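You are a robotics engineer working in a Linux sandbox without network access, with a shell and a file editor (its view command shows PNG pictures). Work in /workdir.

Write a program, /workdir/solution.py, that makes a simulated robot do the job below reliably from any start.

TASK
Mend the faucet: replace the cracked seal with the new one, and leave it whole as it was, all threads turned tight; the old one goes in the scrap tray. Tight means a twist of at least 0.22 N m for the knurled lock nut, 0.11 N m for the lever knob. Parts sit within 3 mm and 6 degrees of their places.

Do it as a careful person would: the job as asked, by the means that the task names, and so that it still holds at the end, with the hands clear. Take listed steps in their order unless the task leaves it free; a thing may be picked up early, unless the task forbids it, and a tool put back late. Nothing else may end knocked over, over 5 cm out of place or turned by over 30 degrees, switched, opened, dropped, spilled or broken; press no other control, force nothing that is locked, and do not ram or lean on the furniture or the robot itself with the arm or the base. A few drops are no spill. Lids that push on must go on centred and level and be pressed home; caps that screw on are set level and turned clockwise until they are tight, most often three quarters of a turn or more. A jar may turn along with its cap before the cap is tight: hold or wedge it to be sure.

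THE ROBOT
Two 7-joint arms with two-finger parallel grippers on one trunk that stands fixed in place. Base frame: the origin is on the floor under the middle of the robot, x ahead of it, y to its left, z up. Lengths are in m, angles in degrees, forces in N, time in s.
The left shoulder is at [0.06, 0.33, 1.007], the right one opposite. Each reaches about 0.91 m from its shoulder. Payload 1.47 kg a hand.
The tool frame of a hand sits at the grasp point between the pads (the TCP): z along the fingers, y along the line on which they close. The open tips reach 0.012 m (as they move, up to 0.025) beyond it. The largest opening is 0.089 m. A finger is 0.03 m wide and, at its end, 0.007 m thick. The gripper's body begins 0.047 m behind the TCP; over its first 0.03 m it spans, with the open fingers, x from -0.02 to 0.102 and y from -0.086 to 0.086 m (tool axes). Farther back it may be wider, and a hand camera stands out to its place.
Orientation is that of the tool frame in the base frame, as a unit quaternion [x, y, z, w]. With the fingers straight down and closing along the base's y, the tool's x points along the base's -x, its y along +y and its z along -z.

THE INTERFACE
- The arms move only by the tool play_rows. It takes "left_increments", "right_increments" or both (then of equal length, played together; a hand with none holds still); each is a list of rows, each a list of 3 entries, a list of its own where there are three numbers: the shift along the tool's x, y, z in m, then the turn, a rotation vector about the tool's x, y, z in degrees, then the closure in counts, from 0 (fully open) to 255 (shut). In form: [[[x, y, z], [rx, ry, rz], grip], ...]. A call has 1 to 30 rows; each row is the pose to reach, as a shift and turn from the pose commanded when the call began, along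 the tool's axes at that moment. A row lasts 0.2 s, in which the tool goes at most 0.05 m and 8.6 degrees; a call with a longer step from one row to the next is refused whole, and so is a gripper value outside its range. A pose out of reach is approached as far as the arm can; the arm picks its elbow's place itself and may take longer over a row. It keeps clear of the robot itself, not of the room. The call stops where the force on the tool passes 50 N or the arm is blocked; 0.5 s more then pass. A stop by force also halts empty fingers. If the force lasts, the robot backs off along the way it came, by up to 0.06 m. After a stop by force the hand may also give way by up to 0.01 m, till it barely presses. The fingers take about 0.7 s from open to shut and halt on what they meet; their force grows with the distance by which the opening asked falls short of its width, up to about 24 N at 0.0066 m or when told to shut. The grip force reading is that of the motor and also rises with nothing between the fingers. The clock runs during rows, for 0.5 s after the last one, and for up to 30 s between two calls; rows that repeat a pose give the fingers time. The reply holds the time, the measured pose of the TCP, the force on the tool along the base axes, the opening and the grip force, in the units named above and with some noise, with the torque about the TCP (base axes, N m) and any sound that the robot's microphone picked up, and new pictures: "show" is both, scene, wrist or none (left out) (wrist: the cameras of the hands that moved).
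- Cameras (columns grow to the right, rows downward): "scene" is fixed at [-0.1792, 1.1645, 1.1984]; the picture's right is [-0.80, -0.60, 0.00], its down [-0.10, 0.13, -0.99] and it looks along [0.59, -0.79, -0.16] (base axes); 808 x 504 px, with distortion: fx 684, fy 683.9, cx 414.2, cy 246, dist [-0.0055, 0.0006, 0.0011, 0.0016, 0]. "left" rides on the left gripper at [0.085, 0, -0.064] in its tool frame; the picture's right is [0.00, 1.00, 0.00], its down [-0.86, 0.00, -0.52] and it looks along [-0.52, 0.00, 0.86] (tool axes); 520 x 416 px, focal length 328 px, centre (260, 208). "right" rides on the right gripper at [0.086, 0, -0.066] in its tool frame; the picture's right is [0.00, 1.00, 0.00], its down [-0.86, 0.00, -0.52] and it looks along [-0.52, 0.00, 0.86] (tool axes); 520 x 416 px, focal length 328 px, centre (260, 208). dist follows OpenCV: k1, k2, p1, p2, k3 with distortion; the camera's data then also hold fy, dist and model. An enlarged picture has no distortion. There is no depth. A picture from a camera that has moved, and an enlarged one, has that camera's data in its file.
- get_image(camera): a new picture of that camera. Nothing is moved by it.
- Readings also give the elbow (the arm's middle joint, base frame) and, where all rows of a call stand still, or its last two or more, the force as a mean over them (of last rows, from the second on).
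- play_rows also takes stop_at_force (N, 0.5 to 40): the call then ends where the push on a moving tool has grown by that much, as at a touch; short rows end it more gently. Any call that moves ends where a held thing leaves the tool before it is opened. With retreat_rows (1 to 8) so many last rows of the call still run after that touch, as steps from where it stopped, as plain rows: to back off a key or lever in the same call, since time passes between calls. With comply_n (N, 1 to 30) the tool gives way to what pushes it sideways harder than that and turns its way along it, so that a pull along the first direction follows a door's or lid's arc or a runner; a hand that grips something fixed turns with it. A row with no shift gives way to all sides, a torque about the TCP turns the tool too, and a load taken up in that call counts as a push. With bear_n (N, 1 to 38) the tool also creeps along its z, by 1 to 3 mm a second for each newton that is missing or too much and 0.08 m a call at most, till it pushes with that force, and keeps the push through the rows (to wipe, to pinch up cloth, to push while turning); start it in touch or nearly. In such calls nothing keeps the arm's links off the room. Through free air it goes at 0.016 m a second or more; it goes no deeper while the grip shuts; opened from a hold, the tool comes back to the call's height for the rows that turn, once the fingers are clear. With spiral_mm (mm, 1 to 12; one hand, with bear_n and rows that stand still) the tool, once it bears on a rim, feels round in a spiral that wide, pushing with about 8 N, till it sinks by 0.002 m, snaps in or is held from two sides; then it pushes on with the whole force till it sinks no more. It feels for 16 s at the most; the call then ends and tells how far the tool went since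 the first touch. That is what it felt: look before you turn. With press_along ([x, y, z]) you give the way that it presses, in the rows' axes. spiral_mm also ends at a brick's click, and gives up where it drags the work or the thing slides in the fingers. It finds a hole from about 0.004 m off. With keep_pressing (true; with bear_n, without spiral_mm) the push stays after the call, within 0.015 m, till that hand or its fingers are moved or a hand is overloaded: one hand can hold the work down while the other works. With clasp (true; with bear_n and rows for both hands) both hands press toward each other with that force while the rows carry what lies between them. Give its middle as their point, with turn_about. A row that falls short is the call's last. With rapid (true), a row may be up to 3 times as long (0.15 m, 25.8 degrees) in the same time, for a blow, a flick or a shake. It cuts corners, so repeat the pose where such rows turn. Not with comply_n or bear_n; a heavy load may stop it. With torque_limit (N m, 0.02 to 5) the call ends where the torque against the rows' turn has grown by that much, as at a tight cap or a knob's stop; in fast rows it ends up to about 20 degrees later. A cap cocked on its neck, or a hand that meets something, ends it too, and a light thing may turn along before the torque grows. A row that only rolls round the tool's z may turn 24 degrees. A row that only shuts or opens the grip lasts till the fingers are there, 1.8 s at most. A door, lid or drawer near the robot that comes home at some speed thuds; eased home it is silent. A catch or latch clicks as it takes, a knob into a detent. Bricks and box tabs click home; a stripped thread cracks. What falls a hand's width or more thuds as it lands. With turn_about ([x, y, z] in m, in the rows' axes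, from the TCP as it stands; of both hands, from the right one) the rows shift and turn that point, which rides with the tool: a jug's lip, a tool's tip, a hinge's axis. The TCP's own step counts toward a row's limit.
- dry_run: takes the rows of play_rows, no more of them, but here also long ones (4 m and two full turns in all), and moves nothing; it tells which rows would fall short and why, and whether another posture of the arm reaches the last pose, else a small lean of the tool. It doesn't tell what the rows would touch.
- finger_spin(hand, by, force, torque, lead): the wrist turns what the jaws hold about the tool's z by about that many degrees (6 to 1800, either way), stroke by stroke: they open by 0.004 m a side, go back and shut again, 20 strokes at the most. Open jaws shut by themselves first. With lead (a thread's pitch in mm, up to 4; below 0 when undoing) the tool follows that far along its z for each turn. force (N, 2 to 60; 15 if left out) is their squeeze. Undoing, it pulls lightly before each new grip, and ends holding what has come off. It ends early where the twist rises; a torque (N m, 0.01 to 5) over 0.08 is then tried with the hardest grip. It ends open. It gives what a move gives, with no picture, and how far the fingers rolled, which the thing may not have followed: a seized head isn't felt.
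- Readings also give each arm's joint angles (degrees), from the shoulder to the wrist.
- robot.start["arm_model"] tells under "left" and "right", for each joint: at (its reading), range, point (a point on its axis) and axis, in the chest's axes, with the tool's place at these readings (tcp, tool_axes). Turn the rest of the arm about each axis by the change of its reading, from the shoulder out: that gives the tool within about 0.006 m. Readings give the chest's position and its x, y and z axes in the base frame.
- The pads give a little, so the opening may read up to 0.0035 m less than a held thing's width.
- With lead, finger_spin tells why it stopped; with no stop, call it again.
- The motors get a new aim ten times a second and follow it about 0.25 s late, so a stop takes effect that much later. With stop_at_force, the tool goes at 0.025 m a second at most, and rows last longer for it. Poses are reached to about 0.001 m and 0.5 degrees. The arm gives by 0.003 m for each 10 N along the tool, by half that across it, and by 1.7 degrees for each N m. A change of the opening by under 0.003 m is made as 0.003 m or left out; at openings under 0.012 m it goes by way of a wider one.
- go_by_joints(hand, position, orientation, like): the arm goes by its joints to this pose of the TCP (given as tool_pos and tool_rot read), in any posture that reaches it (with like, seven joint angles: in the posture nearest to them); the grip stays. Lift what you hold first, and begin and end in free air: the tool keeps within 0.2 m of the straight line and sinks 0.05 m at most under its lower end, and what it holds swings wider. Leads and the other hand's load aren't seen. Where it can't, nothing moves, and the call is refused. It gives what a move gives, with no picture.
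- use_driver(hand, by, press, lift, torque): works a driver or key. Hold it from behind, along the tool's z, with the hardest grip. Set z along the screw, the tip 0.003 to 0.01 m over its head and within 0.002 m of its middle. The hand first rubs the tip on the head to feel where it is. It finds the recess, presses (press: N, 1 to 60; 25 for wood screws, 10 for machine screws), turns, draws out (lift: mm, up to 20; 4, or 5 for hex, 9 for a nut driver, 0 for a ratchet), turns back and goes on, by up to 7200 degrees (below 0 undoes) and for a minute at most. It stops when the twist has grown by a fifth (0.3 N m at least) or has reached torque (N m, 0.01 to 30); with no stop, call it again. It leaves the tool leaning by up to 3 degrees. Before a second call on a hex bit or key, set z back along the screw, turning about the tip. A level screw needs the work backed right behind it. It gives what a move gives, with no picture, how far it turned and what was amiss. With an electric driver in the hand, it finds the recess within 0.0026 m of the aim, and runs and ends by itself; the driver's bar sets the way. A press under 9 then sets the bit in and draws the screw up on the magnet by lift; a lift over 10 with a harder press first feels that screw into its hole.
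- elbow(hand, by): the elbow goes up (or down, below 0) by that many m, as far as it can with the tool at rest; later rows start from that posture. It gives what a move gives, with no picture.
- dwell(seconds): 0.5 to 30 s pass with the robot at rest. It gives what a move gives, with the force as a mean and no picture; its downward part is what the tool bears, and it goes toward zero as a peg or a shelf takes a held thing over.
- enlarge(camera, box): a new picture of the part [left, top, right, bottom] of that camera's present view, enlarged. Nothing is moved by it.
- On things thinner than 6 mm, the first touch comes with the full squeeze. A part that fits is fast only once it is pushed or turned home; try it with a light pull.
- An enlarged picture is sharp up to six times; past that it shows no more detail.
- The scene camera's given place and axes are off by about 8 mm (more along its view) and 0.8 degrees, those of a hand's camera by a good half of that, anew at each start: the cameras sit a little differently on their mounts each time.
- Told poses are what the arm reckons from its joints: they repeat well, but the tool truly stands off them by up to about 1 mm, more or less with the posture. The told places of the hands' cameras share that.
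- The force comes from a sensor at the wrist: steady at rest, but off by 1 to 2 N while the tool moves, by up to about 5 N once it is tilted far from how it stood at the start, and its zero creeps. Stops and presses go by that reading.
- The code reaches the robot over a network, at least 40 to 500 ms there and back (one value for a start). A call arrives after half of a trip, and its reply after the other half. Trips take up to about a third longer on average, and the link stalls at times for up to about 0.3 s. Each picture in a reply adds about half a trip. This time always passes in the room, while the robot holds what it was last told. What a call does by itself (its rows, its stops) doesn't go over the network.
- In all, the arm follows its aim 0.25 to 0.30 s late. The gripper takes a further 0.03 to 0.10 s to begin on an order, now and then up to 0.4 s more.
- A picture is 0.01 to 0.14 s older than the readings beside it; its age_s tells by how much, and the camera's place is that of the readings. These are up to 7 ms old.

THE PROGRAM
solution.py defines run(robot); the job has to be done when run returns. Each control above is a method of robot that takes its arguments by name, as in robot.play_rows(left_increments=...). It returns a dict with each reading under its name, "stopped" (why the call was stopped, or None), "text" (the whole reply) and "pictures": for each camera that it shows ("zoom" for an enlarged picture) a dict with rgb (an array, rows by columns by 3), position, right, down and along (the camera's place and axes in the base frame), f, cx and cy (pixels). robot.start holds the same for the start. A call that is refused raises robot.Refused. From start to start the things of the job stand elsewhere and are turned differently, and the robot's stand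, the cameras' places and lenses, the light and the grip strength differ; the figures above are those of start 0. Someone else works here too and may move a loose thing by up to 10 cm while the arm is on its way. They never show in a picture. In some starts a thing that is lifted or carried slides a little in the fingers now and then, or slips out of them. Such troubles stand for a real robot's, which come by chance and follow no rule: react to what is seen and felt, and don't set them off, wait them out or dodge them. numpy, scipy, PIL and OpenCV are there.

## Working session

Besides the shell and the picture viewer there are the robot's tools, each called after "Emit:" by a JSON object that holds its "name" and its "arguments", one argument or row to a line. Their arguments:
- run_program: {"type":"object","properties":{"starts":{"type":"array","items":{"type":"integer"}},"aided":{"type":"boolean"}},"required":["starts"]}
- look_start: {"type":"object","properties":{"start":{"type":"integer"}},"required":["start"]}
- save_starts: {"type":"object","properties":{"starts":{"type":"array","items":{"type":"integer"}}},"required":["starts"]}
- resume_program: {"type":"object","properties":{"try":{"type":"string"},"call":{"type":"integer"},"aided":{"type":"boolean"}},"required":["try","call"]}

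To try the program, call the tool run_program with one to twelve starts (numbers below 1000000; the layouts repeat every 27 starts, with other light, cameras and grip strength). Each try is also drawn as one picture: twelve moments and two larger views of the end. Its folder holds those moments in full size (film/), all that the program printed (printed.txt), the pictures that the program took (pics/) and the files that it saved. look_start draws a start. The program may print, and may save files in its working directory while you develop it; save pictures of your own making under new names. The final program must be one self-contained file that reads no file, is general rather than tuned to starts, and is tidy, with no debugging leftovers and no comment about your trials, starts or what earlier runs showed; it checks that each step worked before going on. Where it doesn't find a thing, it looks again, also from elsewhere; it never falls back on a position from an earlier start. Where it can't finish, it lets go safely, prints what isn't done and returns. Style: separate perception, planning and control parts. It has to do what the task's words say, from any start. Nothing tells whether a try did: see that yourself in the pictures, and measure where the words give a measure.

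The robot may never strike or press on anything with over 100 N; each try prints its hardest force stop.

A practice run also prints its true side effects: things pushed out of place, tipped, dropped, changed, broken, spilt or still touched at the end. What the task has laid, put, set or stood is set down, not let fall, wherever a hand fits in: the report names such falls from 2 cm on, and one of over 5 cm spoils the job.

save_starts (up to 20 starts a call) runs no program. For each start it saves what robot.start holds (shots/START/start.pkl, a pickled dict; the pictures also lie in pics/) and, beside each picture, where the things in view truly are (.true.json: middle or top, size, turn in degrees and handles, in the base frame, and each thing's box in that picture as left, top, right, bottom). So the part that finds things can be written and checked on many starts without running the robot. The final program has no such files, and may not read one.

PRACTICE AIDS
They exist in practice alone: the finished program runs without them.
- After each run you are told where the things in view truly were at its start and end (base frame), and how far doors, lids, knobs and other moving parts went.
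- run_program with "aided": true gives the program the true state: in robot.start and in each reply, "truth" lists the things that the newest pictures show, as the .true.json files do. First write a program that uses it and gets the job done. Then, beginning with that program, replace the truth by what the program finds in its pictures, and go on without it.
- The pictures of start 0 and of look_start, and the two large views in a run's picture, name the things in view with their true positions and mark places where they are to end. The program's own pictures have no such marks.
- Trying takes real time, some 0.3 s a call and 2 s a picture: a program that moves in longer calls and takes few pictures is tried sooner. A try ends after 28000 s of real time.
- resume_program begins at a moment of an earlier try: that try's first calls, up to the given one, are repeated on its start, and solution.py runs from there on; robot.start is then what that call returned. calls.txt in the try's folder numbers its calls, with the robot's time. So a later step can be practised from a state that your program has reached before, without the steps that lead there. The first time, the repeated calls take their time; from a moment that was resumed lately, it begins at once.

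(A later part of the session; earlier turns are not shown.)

```bash
cd /workdir/dev; cat src/a_base.py src/b_shapes.py
```

```text
"""Mend the faucet: strip it, swap the cracked seal for the new one, build it up again.

Parts of this file: geometry, shapes of the things, perception, planning, control, skills, the job.
Lengths are in m, angles in degrees, forces in N.
"""
from contextlib import suppress
from dataclasses import dataclass, field, replace

import cv2
import numpy as np
from scipy import ndimage
from scipy.optimize import least_squares
from scipy.spatial.transform import Rotation


class Failure(Exception):
    """A step cannot be completed."""


class Slipped(Failure):
    """The held part has left the fingers."""


class OutOfReach(Failure):
    """This arm cannot get to the place."""


# =============================================================================
# Geometry
# =============================================================================

UP = np.array([0.0, 0.0, 1.0])
FULL_OPENING = 0.0888
PAD_HALF_WIDTH = 0.015


def unit(vectors):
    vectors = np.asarray(vectors, float)
    return vectors / np.maximum(np.linalg.norm(vectors, axis=-1, keepdims=True), 1e-12)


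def wrap(angle, period=360.0):
    return (angle + period / 2) % period - period / 2


def heading(angle):
    """Level unit vector(s) with the given azimuth."""
    angle = np.radians(angle)
    return np.stack([np.cos(angle), np.sin(angle), np.zeros_like(angle)], -1)


def azimuth(vector):
    return float(np.degrees(np.arctan2(vector[1], vector[0])))


def span(a, b):
    """Level distance between two points."""
    return float(np.hypot(a[0] - b[0], a[1] - b[1]))


def at_height(point, z):
    return np.array([point[0], point[1], z], float)


def turn(axis, angle):
    return Rotation.from_euler(axis, angle, degrees=True).as_matrix()


def tool_axes(yaw, tilt=0.0, roll=0.0):
    """Tool orientation: the camera side faces `yaw`, the fingers swing toward it by `tilt`."""
    return turn("z", yaw) @ turn("x", roll) @ np.diag([1.0, -1.0, -1.0]) @ turn("y", tilt)


def tool_angles(axes):
    """Yaw, tilt and roll of a tool orientation."""
    yaw = azimuth(axes[:, 1]) + 90
    roll = -np.degrees(np.arcsin(np.clip(axes[2, 1], -1, 1)))
    rest = tool_axes(yaw, 0, roll).T @ axes
    return np.array([wrap(yaw), np.degrees(np.arctan2(rest[0, 2], rest[0, 0])), roll])


def tip_reach(opening):
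    """How far the fingertips reach beyond the TCP at this opening."""
    return np.sqrt(0.055 ** 2 - (opening / 2 - 0.0089) ** 2) - 0.03004


class Pose:
    """A place and an orientation; `a * b` is b given in the frame a."""

    def __init__(self, origin=(0, 0, 0), axes=None):
        self.origin = np.array(origin, float)
        self.axes = np.eye(3) if axes is None else np.array(axes, float)

    def __mul__(self, other):
        return Pose(self.origin + self.axes @ other.origin, self.axes @ other.axes)

    def inverse(self):
        return Pose(-self.axes.T @ self.origin, self.axes.T)

    def to_world(self, points):
        return np.asarray(points, float) @ self.axes.T + self.origin

    def to_local(self, points):
        return (np.asarray(points, float) - self.origin) @ self.axes

    def shifted(self, shift):
        return Pose(self.origin + shift, self.axes)

    def nudged(self, twist):
        """Shifted by twist[:3] and turned about its own origin by the rotation vector twist[3:]."""
        rotation = Rotation.from_rotvec(twist[3:], degrees=True).as_matrix()
        return Pose(self.origin + twist[:3], rotation @ self.axes)

    @property
    def yaw(self):
        return azimuth(self.axes[:, 0])

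    @property
    def lean(self):
        return float(np.degrees(np.arccos(np.clip(self.axes[2, 2], -1, 1))))


def upright(origin, yaw=0.0):
    return Pose(origin, turn("z", yaw))


def tool_pose(origin, yaw, tilt=0.0):
    return Pose(origin, tool_axes(yaw, tilt))


# =============================================================================
# Shapes of the things
# =============================================================================

class Shape:
    """A body of revolution about z, given in mm by its section, with the edges that a picture shows of it.

    `section` runs anticlockwise in (radius, height); `rims` are circles and `lines` straight edges;
    `tube` is (one end, other end, radius) of a round rod that is fixed to it; `stretch` makes it oval.
    """

    CELL = 0.0002

    def __init__(self, section=(), rims=(), lines=(), tube=None, stretch=(1, 1, 1)):
        self.stretch = np.array(stretch, float)
        self.section = np.array(section, float).reshape(-1, 2) / 1000
        self.rims = np.array(rims, float).reshape(-1, 2) / 1000
        self.lines = np.array(lines, float).reshape(-1, 2, 3) / 1000
        self.tube = tube and [np.array(value, float) / 1000 for value in tube]
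        self.radius, self.height = np.vstack([self.section, self.rims, [[0, 0]]]).max(0)
        self.solid = np.zeros((int(self.height / self.CELL) + 3, int(self.radius / self.CELL) + 3), np.uint8)
        if len(self.section):
            cv2.fillPoly(self.solid, [np.round(self.section / self.CELL).astype(np.int32)], 1)
            self.solid = cv2.erode(self.solid, np.ones((3, 3), np.uint8))
            self.solid[0] = 0

    def contains(self, points):
        points = points / self.stretch
        rows = np.clip(points[..., 2] / self.CELL + 0.5, 0, self.solid.shape[0] - 1).astype(int)
        columns = np.clip(np.hypot(points[..., 0], points[..., 1]) / self.CELL + 0.5, 0, self.solid.shape[1] - 1)
        return self.solid[rows, columns.astype(int)] > 0

    def edges(self, eye, spacing=0.002):
        """Points on the rims, lines and silhouette as seen from `eye`, and the edge's direction at each."""
        points, directions, lines = [], [], list(self.lines)
        for radius, height in self.rims:
            angles = np.linspace(0, 360, max(24, int(2 * np.pi * radius / spacing)), endpoint=False)
            points.append(radius * heading(angles) + UP * height)
            directions.append(heading(angles + 90))
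        for low, high in zip(self.section, self.section[1:]):
            if high[1] - low[1] > 0.001:
                slope = (high[0] - low[0]) / (high[1] - low[1])
                cosine = (low[0] + slope * (eye[2] - low[1])) / max(np.hypot(eye[0], eye[1]), 1e-6)
                if abs(cosine) < 0.95:
                    for side in (-1, 1):
                        outward = heading(azimuth(eye) + side * np.degrees(np.arccos(cosine)))
                        lines.append([low[0] * outward + UP * low[1], high[0] * outward + UP * high[1]])
        if self.tube:
            begin, end, radius = self.tube
            along = unit(end - begin)
            to_eye = (eye - begin) - along * ((eye - begin) @ along)
            cosine, facing = radius / np.linalg.norm(to_eye), unit(to_eye)
            for side in (-1, 1):
                offset = radius * (cosine * facing + side * np.sqrt(1 - cosine ** 2) * np.cross(along, facing))
                lines.append([begin + offset, end + offset])
        for begin, end in lines:
            count = max(1, int(np.linalg.norm(end - begin) / spacing))
            points.append(begin + (end - begin) * (np.arange(count)[:, None] + 0.5) / count)
            directions.append(np.tile(unit(end - begin), (count, 1)))
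        return np.vstack(points) * self.stretch, unit(np.vstack(directions) * self.stretch)


class Turned:
    """A shape in another attitude. Its frame lies on the table, under the middle of its round body."""

    def __init__(self, shape, axes):
        levels = shape.edges(np.ones(3))[0] @ axes[2]
        self.shape, self.radius, self.height = shape, shape.radius, np.ptp(levels)
        self.frame = Pose(at_height(-axes[:, 2] * shape.height / 2, -levels.min()), axes)

    def contains(self, points):
        return self.shape.contains(self.frame.to_local(points))

    def edges(self, eye):
        points, directions = self.shape.edges(self.frame.to_local(eye))
        return self.frame.to_world(points), directions @ self.frame.axes.T


def ring_section(inner, outer, height):
    return [(inner, 0), (outer, 0), (outer, height), (inner, height)]


def seal_shape(width=0.0515):
    """A seal, squeezed to that width along y."""
    rims = [(25.5, 1.4), (25.5, 7.6), (19.4, 7.6), (19.4, 1.4)]
    section = [(20.8, 0), (24.1, 0), *rims[:2], (24.1, 9), (20.8, 9), *rims[2:]]
    return Shape(section, rims, stretch=(1, min(1, width / 0.0515), 1))


def square_lines(half_x, half_y, height):
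    corners = [(half_x, half_y), (-half_x, half_y), (-half_x, -half_y), (half_x, -half_y)]
    return [((*corners[i - 1], height), (*corners[i], height)) for i in range(4)]


def tube_point(distance):
    """The middle of the spout's tube at this distance from its hub's axis, in the spout's frame."""
    return np.array([distance, 0, 0.0235 + 0.404 * distance])


def tube_between(near, far):
    return 1000 * tube_point(near / 1000), 1000 * tube_point(far / 1000), 9.9


def spout_shape(lower_rims=1):
    """The spout with the top seal on its hub. The bore's lower rim, which tells its lean, can count more than once."""
    rims = [(25.7, 57.6), (19.6, 57.6), (19.6, 50.5)] + [(19.6, 0)] * lower_rims
    return Shape(ring_section(19.5, 25.5, 57.6), rims, tube=tube_between(28, 160))


DOT = Shape(rims=[(5.85, 0)])
TUBE = Shape(tube=tube_between(45, 160))
HANDLE_EDGES = [((24, side * 7.8, 12), (80, side * 7.8, 20)) for side in (-1, 1)] + [((81.5, -7, 20), (81.5, 7, 20))]
HANDLE = Shape(lines=HANDLE_EDGES)
POST = Shape([(0, 68), (18.75, 68), (18.75, 142), (17.4, 145), (16.2, 145), (16.2, 156), (15.2, 158), (12.6, 158),
              (12.6, 171), (5.5, 172), (5.5, 192), (3, 192), (3, 201), (0, 202)],
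             rims=[(12.6, 171), (15.2, 158), (16.2, 156), (18.75, 142), (2.8, 200.5)])
PEG = Shape([(0, 12), (19.1, 12), (19.1, 65.5), (16, 69), (0, 69)], rims=[(16, 69), (19.2, 65.5)],
            lines=square_lines(35, 35, 12))
FAUCET = Shape(lines=square_lines(75, 55, 55) + [np.add(edge, (0, 0, 172)) for edge in HANDLE_EDGES]
               + [np.add(edge, (-150, 95, 0)) for edge in square_lines(35, 35, 12)])
LOAD = Shape(ring_section(0, 34, 34))  # encloses any of the small parts
TRAY = Shape(lines=square_lines(55, 55, 28) + square_lines(51, 51, 28))

DOT_LEVEL = 0.2136
POST_TOP = 0.2025
SHOULDER = 0.145
SLAB_TOP = 0.055
TRAY_FLOOR, TRAY_RIM = 0.003, 0.028
PEG_FOOT, PEG_TOP = 0.012, 0.069
PEG_FROM_FAUCET = np.array([-0.150, 0.095, 0.0])
ANY = (-9, 9)


@dataclass(frozen=True, eq=False)
class Part:
    """A part of the faucet. Its frame lies in the middle of its underside.

    `seat`: the height of that point over the table when the part is in place; `width`: what the jaws read on it;
    `swatch`: (radius, height) of a circle on it that shows its colour; `colour`: the ranges of its warmth,
    greenness and brightness there, relative to the table; `grab`: how far over its underside the fingertips end;
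    `catch`: how far over its seat it meets the step of the post that guides it;
    `pitch` and `twist`: of its thread, and the twist that counts as tight; `handle`: which way along x it has one;
    `sides`: the hand's yaws from which it can be gripped, the plain one first (none: it is round);
    `hook`: how far over the peg the middle of a fallen part is swept to turn it over.
    """
    name: str
    shape: Shape
    seat: float
    width: float
    swatch: tuple
    colour: tuple
    grab: float = 0.0015
    catch: float = 0.0
    pitch: float = 0.0
    twist: float = 0.0
    rubber: bool = False
    handle: int = 0
    sides: tuple = ()
    hook: float = 0.0


CHROME = ((-1.2, 0), ANY, ANY)
KNOB = Part("lever knob",
            Shape([(0, 0), (12.2, 0), (12.2, 9), (13.3, 12), (13.3, 17), (8.75, 21.1), (0, 21.1)],
                  rims=[(5.85, 21.4), (8.75, 21.1), (13.3, 17)]),
            seat=0.1925, width=0.027, swatch=(0.003, 0.021), colour=(ANY, (-9, -0.2), ANY),
            grab=0.004, pitch=0.001, twist=0.11)
LEVER_HUB = Shape([(0, 0), (19.7, 0), (19.9, 17), (16.9, 20.6), (0, 20.6)],
                  rims=[(16.9, 20.6), (19.9, 17), (19.7, 0)])
LEVER = Part("faucet lever",
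             Shape(LEVER_HUB.section * 1000, LEVER_HUB.rims * 1000, HANDLE_EDGES + square_lines(5.3, 5.3, 20.5)),
             seat=0.172, width=0.039, swatch=(0.012, 0.0205), colour=CHROME, grab=0.003, catch=0.018,
             handle=1, sides=(0, 180, 30, -30, 150, -150))
DOME = Part("dome cover",
            Shape([(12.95, 0), (24.9, 0), (24.9, 5), (24, 8.8), (22, 11.5), (18, 13.6), (12.95, 14)],
                  rims=[(12.95, 14), (24.9, 0)]),
            seat=0.158, width=0.048, swatch=(0.018, 0.0135), colour=CHROME, catch=0.012)
NUT = Part("knurled lock nut", Shape(ring_section(17, 25.4, 13.2), rims=[(17, 13.2), (25.35, 13.2), (25.6, 0)]),
           seat=0.145, width=0.050, swatch=(0.021, 0.013), colour=((0.15, 9), (-0.1, 9), ANY), pitch=0.0015, twist=0.22)
GLIDE = Part("glide ring", Shape(ring_section(19.3, 26.5, 9), rims=[(19.3, 9), (26.8, 9), (26.5, 0)]),
             seat=0.136, width=0.053, swatch=(0.023, 0.009), colour=((-0.9, -0.1), ANY, (-0.5, 9)), catch=0.007)
SEAL = dict(shape=seal_shape(), width=0.051, swatch=(0.0225, 0.009), grab=0.001, rubber=True)
TOP_SEAL = Part("blue top seal", seat=0.127, colour=((-9, -0.7), ANY, ANY), **SEAL)
OLD_SEAL = Part("cracked seal", seat=0.068, colour=((-0.25, 0.25), (-0.2, 0.1), ANY), **SEAL)
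NEW_SEAL = Part("new seal", seat=0.068, colour=((-0.9, 0.2), ANY, (-9, -0.6)), **SEAL)
SPOUT = Part("swivel spout", spout_shape(), seat=0.077, width=0.020, swatch=(0.0227, 0.059), colour=TOP_SEAL.colour,
             sides=(180,))
FREE_SPOUT = spout_shape(lower_rims=2)


def fallen(part, axes, underside=Shape(), **changes):
    """The part as it lies in another attitude, with the further edges of its underside."""
    rims, lines = np.vstack([part.shape.rims, underside.rims]), np.vstack([part.shape.lines, underside.lines])
    shape = Turned(Shape(part.shape.section * 1000, rims * 1000, lines * 1000), axes)
    return replace(part, name="fallen " + part.name, shape=shape, swatch=(part.swatch[0], shape.height - 0.002),
                   colour=CHROME if part is KNOB else part.colour, **changes)


OVER = turn("y", 180)
KNOB_UNDERSIDE = Shape(rims=[(12.2, 0), (12.2, 9), (13.3, 11.3)])
KNOB_FLANK = Shape(rims=KNOB_UNDERSIDE.rims * 1000,
                   lines=[[radius * heading(angle) + UP * height for radius, height in band]
                          for angle in range(0, 360, 12)
                          for band in (((12.2, 1), (12.2, 8)), ((13.3, 12), (13.3, 16.5)), ((13, 17.3), (9, 20.9)))])
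FALLEN = {KNOB: [fallen(KNOB, OVER, KNOB_UNDERSIDE),
                 fallen(KNOB, turn("y", 83), KNOB_FLANK, grab=0.006, sides=(0, 180))],
          DOME: [fallen(DOME, OVER, Shape(rims=[(14.2, 0), (12.9, 1.6)]), hook=0.0075)],
          NUT: [fallen(NUT, OVER, Shape(rims=[(18.2, 0), (17, 1.4)]), hook=0.0075)],
          LEVER: [fallen(LEVER, OVER, Shape(lines=square_lines(5.3, 5.3, 0)), handle=-1, hook=0.035)]}

SOFT_GRIP = 0.038  # the opening that carries a seal without folding it
```

```bash
cd /workdir/dev; cat src/c_perception.py
```

```text
# =============================================================================
# Perception
# =============================================================================

def camera_pose(picture):
    axes = np.array([picture["right"], picture["down"], picture["along"]], float).T
    return Pose(picture["position"], Rotation.from_matrix(axes).as_matrix())


class View:
    """One picture with its camera's pose, the pose and opening of the hand, and the table's tint in that camera."""

    def __init__(self, picture, pose, tool=None, opening=FULL_OPENING, wood=None):
        self.pose, self.tool, self.opening, self.wood = pose, tool, opening, wood
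        self.focal = np.array([picture["f"], picture.get("fy", picture["f"])], float)
        self.centre = np.array([picture["cx"], picture["cy"]], float) - 0.5
        rgb = np.asarray(picture["rgb"])
        if picture.get("dist") is not None:
            matrix = np.array([[self.focal[0], 0, self.centre[0]], [0, self.focal[1], self.centre[1]], [0, 0, 1]])
            rgb = cv2.undistort(rgb, matrix, np.array(picture["dist"], float))
        self.rgb = rgb.astype(np.float32)
        self.size = np.array(rgb.shape[1::-1])
        self.tensors = {}

    def project(self, points):
        local = self.pose.to_local(points)
        return self.centre + self.focal * local[..., :2] / np.maximum(local[..., 2:], 1e-3)

    def ray(self, pixel):
        return unit(self.pose.axes @ np.r_[(np.asarray(pixel) - self.centre) / self.focal, 1])

    def on_level(self, pixel, z):
        ray = self.ray(pixel)
        return self.pose.origin + ray * (z - self.pose.origin[2]) / ray[2]

    def scale(self, point):
        """Pixels per m at the point."""
        return self.focal[0] / max(self.pose.to_local(point)[2], 0.02)

    def shows(self, points, border=2):
        pixels = self.project(points)
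        return np.all((pixels >= border) & (pixels < self.size - 1 - border), axis=-1)


class HandCamera:
    """A hand's camera: where it is told to sit on the tool, and where it has been found to sit."""

    def __init__(self, picture, tool):
        self.told_mount = tool.inverse() * camera_pose(picture)
        self.mount = self.told_mount
        self.error = 0.008  # how far off it may see a near thing
        self.lens = View(picture, Pose())
        self.wood = None

    def view(self, picture, opening):
        tool = camera_pose(picture) * self.told_mount.inverse()
        return View(picture, tool * self.mount, tool, opening, self.wood)

    def box_around(self, tool, point, radius):
        """The part of the picture that shows a ball around the point, or None if that is most of it."""
        local = (tool * self.mount).to_local(point)
        size = self.lens.size
        half = max(self.lens.scale(local) * radius / unit(local)[2], size[1] / 12) * size / size[1]
        if half[1] > 0.45 * size[1]:
            return None
        middle = np.clip(self.lens.project(local), half, size - half)
        return [int(v) for v in np.round(np.r_[middle - half, middle + half])]

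    def tool_for(self, point, distance, yaw, tilt):
        """The tool pose from which the camera looks right at the point."""
        axes = tool_axes(yaw, tilt)
        return Pose(point - axes @ self.mount.to_world([0, 0, distance]), axes)


def speckle_map(view):
    """High where the picture is finely speckled in all directions, as the stone slab is."""
    grey = cv2.GaussianBlur(view.rgb.mean(2), (0, 0), 0.7)
    fine = np.sqrt(np.maximum(cv2.cornerMinEigenVal(grey, 3, 3), 0))
    coarse = cv2.GaussianBlur(grey, (0, 0), 3)
    edges = np.hypot(cv2.Sobel(coarse, -1, 1, 0), cv2.Sobel(coarse, -1, 0, 1)) / 8
    low = ndimage.percentile_filter((fine - 0.85 * edges)[::2, ::2], 15, size=8)
    return cv2.GaussianBlur(cv2.resize(low, tuple(int(v) for v in view.size)), (0, 0), 6)


def slab_pixel(view):
    """The middle of the speckled slab in the picture, or None."""
    speckle = speckle_map(view)
    if speckle.max() < 0.8:
        return None
    rows, columns = np.nonzero(speckle > 0.4 * speckle.max())
    pixels, peak = np.c_[columns, rows], np.unravel_index(speckle.argmax(), speckle.shape)[::-1]
    return pixels[np.linalg.norm(pixels - peak, axis=1) < 110].mean(0)


def meeting_point(origins, rays):
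    """The point nearest to all rays, and its largest distance from one."""
    across = np.eye(3) - np.einsum("ni,nj->nij", rays, rays)
    point = np.linalg.lstsq(across.sum(0), np.einsum("nij,nj->i", across, origins), rcond=None)[0]
    return point, np.linalg.norm(np.einsum("nij,nj->ni", across, point - origins), axis=1).max()


def redness(rgb):
    red, green, blue = np.moveaxis(rgb, -1, 0)
    return np.minimum(2 * (red - green), red + blue - 2 * green) / (red + green + blue + 40)


def red_dot_pixel(view, guess, reach):
    """Where the knob's red dot is in the picture, within `reach` of the guess, or None."""
    scale = view.scale(guess)
    radius = 0.0062 * scale
    shrink = max(1.0, radius / 6)
    red = cv2.resize(redness(cv2.GaussianBlur(view.rgb, (0, 0), 0.5 + shrink / 2)), None, fx=1 / shrink, fy=1 / shrink)
    radius /= shrink
    half = int(2.3 * radius) + 1
    distance = np.hypot(*np.mgrid[-half:half + 1, -half:half + 1])
    core = (distance < 0.75 * radius).astype(np.float32)
    around = cv2.dilate(cv2.blur(red, (3, 3)), ((distance > 1.8 * radius) & (distance < 2.3 * radius)).astype(np.uint8))
    score = cv2.filter2D(red, -1, core / core.sum()) - np.maximum(around, 0)
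    pixels = (np.stack(np.mgrid[:red.shape[0], :red.shape[1]][::-1], -1) + 0.5) * shrink - 0.5
    score[np.linalg.norm(pixels - view.project(guess), axis=-1) > reach * scale] = -1
    best = np.unravel_index(score.argmax(), score.shape)
    trace('dot score', score[best])
    return pixels[best] if score[best] > 0.03 else None


def edge_tensor(view, blur):
    """Products of the colour picture's slopes, scaled so that an edge gives about its relative contrast."""
    blur = round(2 ** (round(2 * np.log2(blur)) / 2), 2)
    if blur not in view.tensors:
        smooth = cv2.GaussianBlur(view.rgb, (0, 0), blur)
        level = cv2.GaussianBlur(view.rgb.mean(2), (0, 0), 3 + 2 * blur) + 30
        gain = (2.5 * (blur + 0.7) / 8 / level)[..., None]
        dx, dy = cv2.Sobel(smooth, -1, 1, 0) * gain, cv2.Sobel(smooth, -1, 0, 1) * gain
        view.tensors[blur] = np.dstack([(dx * dx).mean(2), (dx * dy).mean(2), (dy * dy).mean(2)])
    return view.tensors[blur]


def sample(image, pixels):
    flat = pixels.reshape(-1, 2).astype(np.float32)
    padded = np.vstack([flat, np.zeros((-len(flat) % 1024, 2), np.float32)]).reshape(-1, 1024, 2)
    values = cv2.remap(image, padded, None, cv2.INTER_LINEAR)
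    return values.reshape(-1, *image.shape[2:])[:len(flat)].reshape(*pixels.shape[:-1], *image.shape[2:])


def inside_fingers(points, opening):
    """Whether points of the tool frame lie in a finger."""
    outward, back = np.abs(points[..., 1]) - opening / 2, tip_reach(opening) - points[..., 2]
    return (np.abs(points[..., 0]) < PAD_HALF_WIDTH + 0.001) & (back > -0.001) & (outward > -0.0005) \
        & (outward < 0.01 + 0.5 * back)


def hidden(view, points, bodies=()):
    """Whether the fingers or the bodies, given as (shape, pose), hide each point from the camera."""
    steps = np.r_[np.arange(0.0005, 0.01, 0.0005), np.arange(0.01, 0.16, 0.0015)]
    rays = points[:, None] + unit(view.pose.origin - points)[:, None] * steps[:, None]
    blocked = np.zeros(rays.shape[:2], bool)
    for shape, pose in bodies:
        blocked |= shape.contains(pose.to_local(rays))
    covered = blocked.any(1)
    if view.tool is not None:
        depths = np.arange(0.03, 0.125, 0.002)
        near = view.pose.origin + unit(points - view.pose.origin)[:, None] * depths[:, None]
        ahead = depths < np.linalg.norm(points - view.pose.origin, axis=1)[:, None]
        covered |= (inside_fingers(view.tool.to_local(near), view.opening) & ahead).any(1)
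    return covered | ~view.shows(points, 3)


def edge_support(view, points, directions, pose, twists, blur, contrast):
    """For each twist of the pose, how well the picture's edges lie on the given ones (0 to 1)."""
    tensor, scores = edge_tensor(view, blur), []
    for chunk in np.array_split(twists, 1 + len(twists) * len(points) // 400000):
        axes = Rotation.from_rotvec(chunk[:, 3:], degrees=True).as_matrix() @ pose.axes
        world = points @ axes.transpose(0, 2, 1) + (pose.origin + chunk[:, :3])[:, None]
        pixels = view.project(world)
        u, v = np.moveaxis(unit(view.project(world + 1e-4 * directions @ axes.transpose(0, 2, 1)) - pixels), -1, 0)
        xx, xy, yy = np.moveaxis(sample(tensor, pixels), -1, 0)
        along = np.maximum(xx * u * u + 2 * xy * u * v + yy * v * v, 0)
        across = np.maximum(xx + yy - along, 0)
        scores.append(((np.sqrt(across) - np.sqrt(along)) / (np.sqrt(xx + yy) + contrast)).mean(1))
    return np.concatenate(scores)


@dataclass
class Fit:
    pose: Pose
    score: float


def best_of(fits):
    return max(fits, key=lambda fit: fit.score)


def slide(vector):
    return np.r_[vector, 0, 0, 0]


def swivel(vector, about=(0, 0, 0)):
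    """A turn by the rotation vector about a point that is given relative to the pose's origin."""
    return np.r_[np.cross(about, np.radians(vector)), vector]


def level_slides(reach):
    return [slide([reach, 0, 0]), slide([0, reach, 0])]


def fit_shape(view, shape, guess, freedoms, bodies=(), contrast=0.12, budget=6000, trials=4, accept=None, costs=None):
    """Moves the shape from the guess, by up to each of the twists `freedoms`, until its edges lie on the picture's.

    `costs` are taken off the score for the full use of each freedom; `accept` can turn down a pose.
    """
    def scores_of(shares, blur):
        support = edge_support(view, points, directions, guess, shares @ freedoms, max(1, blur), contrast)
        return support if costs is None else support - np.abs(shares) @ costs

    def visible(pose):
        points, directions = shape.edges(pose.to_local(view.pose.origin))
        seen = ~hidden(view, pose.to_world(points), [(shape, pose), *bodies])
        return points[seen], directions[seen]

    points, directions = visible(guess)
    if len(points) < 10:
        return Fit(guess, 0.0)
    freedoms, home = np.array(freedoms, float), view.project(guess.to_world(points))
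    moved = np.array([view.project(guess.nudged(twist / 50).to_world(points)) for twist in freedoms])
    travel = 50 * np.percentile(np.linalg.norm(moved - home, axis=-1), 90, axis=1) + 1e-6
    pitch = 1.5
    while np.prod(2 * np.ceil(travel / pitch) + 1) > budget:
        pitch *= 1.15
    counts = np.ceil(travel / pitch).astype(int)
    grid = np.stack(np.meshgrid(*[np.arange(-n, n + 1) / n for n in counts], indexing="ij"), -1)
    shares = grid.reshape(-1, len(counts))
    scores = scores_of(shares, 0.55 * pitch)
    peaks = np.flatnonzero(ndimage.maximum_filter(scores.reshape(grid.shape[:-1]), 3).ravel() == scores)
    around = np.stack(np.meshgrid(*[[0, -1, 1]] * len(counts)), -1).reshape(-1, len(counts))
    best = Fit(guess, 0.0)
    for peak in peaks[np.argsort(-scores[peaks])][:trials]:
        share, step = shares[peak], pitch * 0.7
        points, directions = visible(guess.nudged(share @ freedoms))
        if len(points) < 10:
            continue
        while step > 0.06:
            for _ in range(6):
                tried = np.clip(share + around * step / travel, -1.15, 1.15)
                support = scores_of(tried, 0.8 * step)
                share = tried[support.argmax()]
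                if support.argmax() == 0:
                    break
            step /= 2
        pose = guess.nudged(share @ freedoms)
        if support.max() > best.score and (accept is None or accept(pose)):
            best = Fit(pose, float(support.max()))
    return best


def sight_dot(view, guess, reach):
    """The exact pixel of the middle of the knob's red dot, or None."""
    pixel = red_dot_pixel(view, guess, reach)
    if pixel is None:
        return None
    rough = view.pose.origin + view.ray(pixel) * np.linalg.norm(guess - view.pose.origin)
    freedoms = [slide(0.003 * view.pose.axes[:, 0]), slide(0.003 * view.pose.axes[:, 1]),
                slide(0.1 * (rough - view.pose.origin))]
    fit = fit_shape(view, DOT, Pose(rough), freedoms)
    trace('dot fit', fit.score, np.linalg.norm(fit.pose.origin - view.pose.origin) / np.linalg.norm(guess - view.pose.origin))
    return view.project(fit.pose.origin) if fit.score > 0.3 else None


def calibrate(camera, sightings, dot, height=None):
    """Finds the camera's true mount and the dot's place from (view, pixel) pairs. Returns the dot and the misfit."""
    def misses(values):
        mount, point = camera.told_mount.nudged(values[:6]), values[6:]
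        errors = []
        for view, pixel in sightings:
            local = (view.tool * mount).to_local(point)
            errors.append((local[:2] - local[2] * (pixel - view.centre) / view.focal) / (0.003 * local[2]))
        errors += [values[:3] / 0.005, values[3:6] / 0.5, [0.0 if height is None else (point[2] - height) / 0.0001]]
        return np.concatenate(errors)

    result = least_squares(misses, np.r_[np.zeros(6), dot], x_scale=[1e-3] * 3 + [1] * 3 + [1e-3] * 3, loss="soft_l1")
    camera.mount, camera.error = camera.told_mount.nudged(result.x[:6]), 0.0
    trace('mount', result.x[:3] * 1000, result.x[3:6], 'dot', result.x[6:], 'res', result.fun[:-7].round(1))
    return result.x[6:], float(np.median(np.abs(result.fun[:-7])))


def tints(rgb):
    """Warmth, greenness and brightness on a log scale; shadows hardly change the first two."""
    red, green, blue = np.moveaxis(np.log(rgb + 8), -1, 0)
    return np.stack([red - blue, 2 * green - red - blue, green], -1)


def circle(pose, radius, height, count=48):
    return pose.to_world(radius * heading(np.arange(count) * 360 / count) + UP * height)


def table_tint(view, foot):
    points = np.vstack([circle(Pose(foot), radius, 0) for radius in np.arange(0.1, 0.2, 0.01)])
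    return np.median(tints(sample(view.rgb, view.project(points[~hidden(view, points)]))), axis=0) * [1, 1, 0]


def has_colour(view, part, pose, bodies=()):
    """Whether the picture has the part's colour where the part would show it; glare on metal passes too."""
    points = circle(pose, *part.swatch)
    points = points[~hidden(view, points, bodies)]
    around = circle(pose, part.shape.radius + 0.012, 0)
    around = around[~hidden(view, around, [(part.shape, pose)])]
    if len(points) < 8 or len(around) < 4:
        return False
    rgb = sample(view.rgb, view.project(points))
    if np.median(rgb.max(1)) > 243 and not part.rubber:
        return True
    colour = np.median(tints(rgb), axis=0) - view.wood
    colour[2] -= np.median(tints(sample(view.rgb, view.project(around)))[:, 2])
    trace(None, setattr(view, 'colour', colour))
    return all(low <= value <= high for value, (low, high) in zip(colour, part.colour))


def bare_wood(view, points):
    """Whether the picture shows plain table at each of these points of the table's plane."""
    if "wood" not in view.tensors:
        tint = tints(cv2.GaussianBlur(view.rgb, (0, 0), 1.2)) - view.wood
        tensor = edge_tensor(view, 1.4)
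        plain = (tint[..., 0] > -0.16) & (tint[..., 0] < 0.27) & (np.abs(tint[..., 1]) < 0.11) \
            & (tensor[..., 0] + tensor[..., 2] < 0.4 ** 2)
        view.tensors["wood"] = plain.astype(np.float32)
    return sample(view.tensors["wood"], view.project(points)) > 0.5


class TableMap:
    """Where the table has been seen bare, on a grid around the faucet."""

    CELL, HALF = 0.004, 130

    def __init__(self, foot):
        self.foot = foot
        steps = np.arange(-self.HALF, self.HALF + 1) * self.CELL
        self.points = foot + np.stack(np.meshgrid(steps, steps, [0.0], indexing="ij"), -1)[:, :, 0]
        self.bare = np.zeros(self.points.shape[:2], bool)
        self.room = np.zeros(self.bare.shape)

    def _update(self):
        cluttered = ndimage.label(~self.bare)[0]
        specks = np.bincount(cluttered.ravel())[cluttered] <= 4
        self.room = ndimage.distance_transform_edt(self.bare | specks) * self.CELL

    def add(self, view):
        self.bare |= bare_wood(view, self.points)
        self._update()

    def revise(self, view, spot, radius, bodies):
        near = np.linalg.norm(self.points - spot, axis=-1) < radius
        points = self.points[near]
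        self.bare[near] = np.where(hidden(view, points, bodies), self.bare[near], bare_wood(view, points))
        self._update()

    def changes(self, view, explained):
        """The middles of the thickest spots where the table was bare and is not in this picture, unless `explained`."""
        odd = (self.room > self.CELL) & view.shows(self.points, 3) & ~bare_wood(view, self.points)
        odd[odd] = ~(hidden(view, self.points[odd]) | explained(self.points[odd]))
        depth = ndimage.distance_transform_edt(ndimage.binary_fill_holes(ndimage.binary_closing(odd))) * self.CELL
        spots, count = ndimage.label(depth > 0.007)
        peaks = ndimage.maximum_position(ndimage.gaussian_filter(depth, 1), spots, range(1, count + 1)) if count else []
        return [self.points[peak] for peak in sorted(peaks, key=lambda peak: -depth[peak])[:4]]

    def room_at(self, points):
        """How far the bare table reaches around each point."""
        cells = np.round((np.asarray(points) - self.foot)[..., :2] / self.CELL).astype(int) + self.HALF
        return self.room[tuple(np.moveaxis(np.clip(cells, 0, 2 * self.HALF), -1, 0))]

    def surrounds(self, point):
        """Whether there is bare table on several sides of a small thing at the point."""
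        return np.mean(self.room_at(circle(Pose(point), 0.042, 0)) > 0) > 0.5


def fit_yaw(view, shape, guess, reach, bodies=()):
    return fit_shape(view, shape, guess, [swivel(UP * reach)], bodies)


def find_tray(view, table_z):
    """The tray's pose if the picture shows all of it, else None."""
    tint = tints(cv2.GaussianBlur(view.rgb, (0, 0), 1.0)) - view.wood
    red = ((tint[..., 1] < -0.22) & (tint[..., 0] > -0.1)).astype(np.uint8)
    red = cv2.morphologyEx(red, cv2.MORPH_OPEN, np.ones((3, 3), np.uint8))
    best = Fit(None, 0.2)
    for contour in cv2.findContours(red, cv2.RETR_EXTERNAL, cv2.CHAIN_APPROX_SIMPLE)[0]:
        corners = np.array([view.on_level(pixel, table_z + TRAY_RIM) for pixel in cv2.convexHull(contour)[:, 0]])
        (x, y), sides, yaw = cv2.minAreaRect((corners[:, :2] * 1000).astype(np.float32))
        if 80 < min(sides) and max(sides) < 150:
            guess = upright([x / 1000, y / 1000, table_z], yaw)
            fit = fit_shape(view, TRAY, guess, [*level_slides(0.015), swivel(UP * 8)])
            trace('tray', sides, fit.pose, fit.score)
            best = best_of((best, fit))
    return best.pose


def shows_tray(view, pose):
    """Whether the tray stands at that pose; the fingers may hide some of it."""
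    return fit_shape(view, TRAY, pose, [*level_slides(0.005), swivel(UP * 3)]).score > 0.47


def fit_lying(view, part, guess, reach, possible=None):
    """Fits the part where it lies within `reach` of the guess; `possible` can rule out places."""
    def accept(pose):
        return (possible is None or possible(pose.origin)) and has_colour(view, part, pose)

    if part.sides and part is not LEVER:
        return best_of(fit_shape(view, part.shape, upright(guess.origin, yaw), [*level_slides(reach), swivel(UP * 18)],
                                 trials=2, accept=accept) for yaw in range(0, 360, 30))
    wide = reach > 0.03
    fit = fit_shape(view, LEVER_HUB if part is LEVER else part.shape, guess, level_slides(reach),
                    budget=25000 if wide else 6000, trials=10 if wide else 4, accept=accept)
    if part is LEVER and fit.score:
        fit = fit_yaw(view, HANDLE, fit.pose, 180)
        fit = fit_shape(view, part.shape, fit.pose, [*level_slides(0.002), swivel(UP * 3)])
    return fit


def find_lying(view, part, guess, reach, possible=None, least=0.22):
    """The pose in which the part lies within `reach` of the guess, or None."""
    fit = fit_lying(view, part, guess, reach, possible)
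    trace('lying', part.name, fit.pose, fit.score, getattr(view, 'colour', None))
    return fit.pose if fit.score > least else None


def recognise(view, part, guess, reach, possible):
    """The form of the part, upright or fallen, that fits the picture best near the guess, and its fit."""
    fits = {form: fit_lying(view, form, guess, reach, possible) for form in (part, *FALLEN.get(part, ()))}
    trace('forms', part.name, guess, [round(fit.score, 2) for fit in fits.values()], max(fits.values(), key=lambda f: f.score).pose)
    return max(fits.items(), key=lambda item: item[1].score)


def fit_held(view, shape, held, reach, swing, cost, pivot=None, bodies=()):
    """Fits a held thing, which can slide between the pads at a cost and swing about their axis. Poses: tool frame."""
    guess, across = view.tool * held, view.tool.axes[:, 1]
    ray = unit(guess.origin - view.pose.origin)
    about = UP * 0 if pivot is None else view.tool.to_world(pivot) - guess.origin
    freedoms = [slide(reach * ray), slide(reach * unit(np.cross(across, ray))), swivel(swing * across, about),
                slide(0.0006 * across)]
    fit = fit_shape(view, shape, guess, freedoms, bodies, trials=6, costs=[cost, cost, 0.02, 0])
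    return Fit(view.tool.inverse() * fit.pose, fit.score)
```

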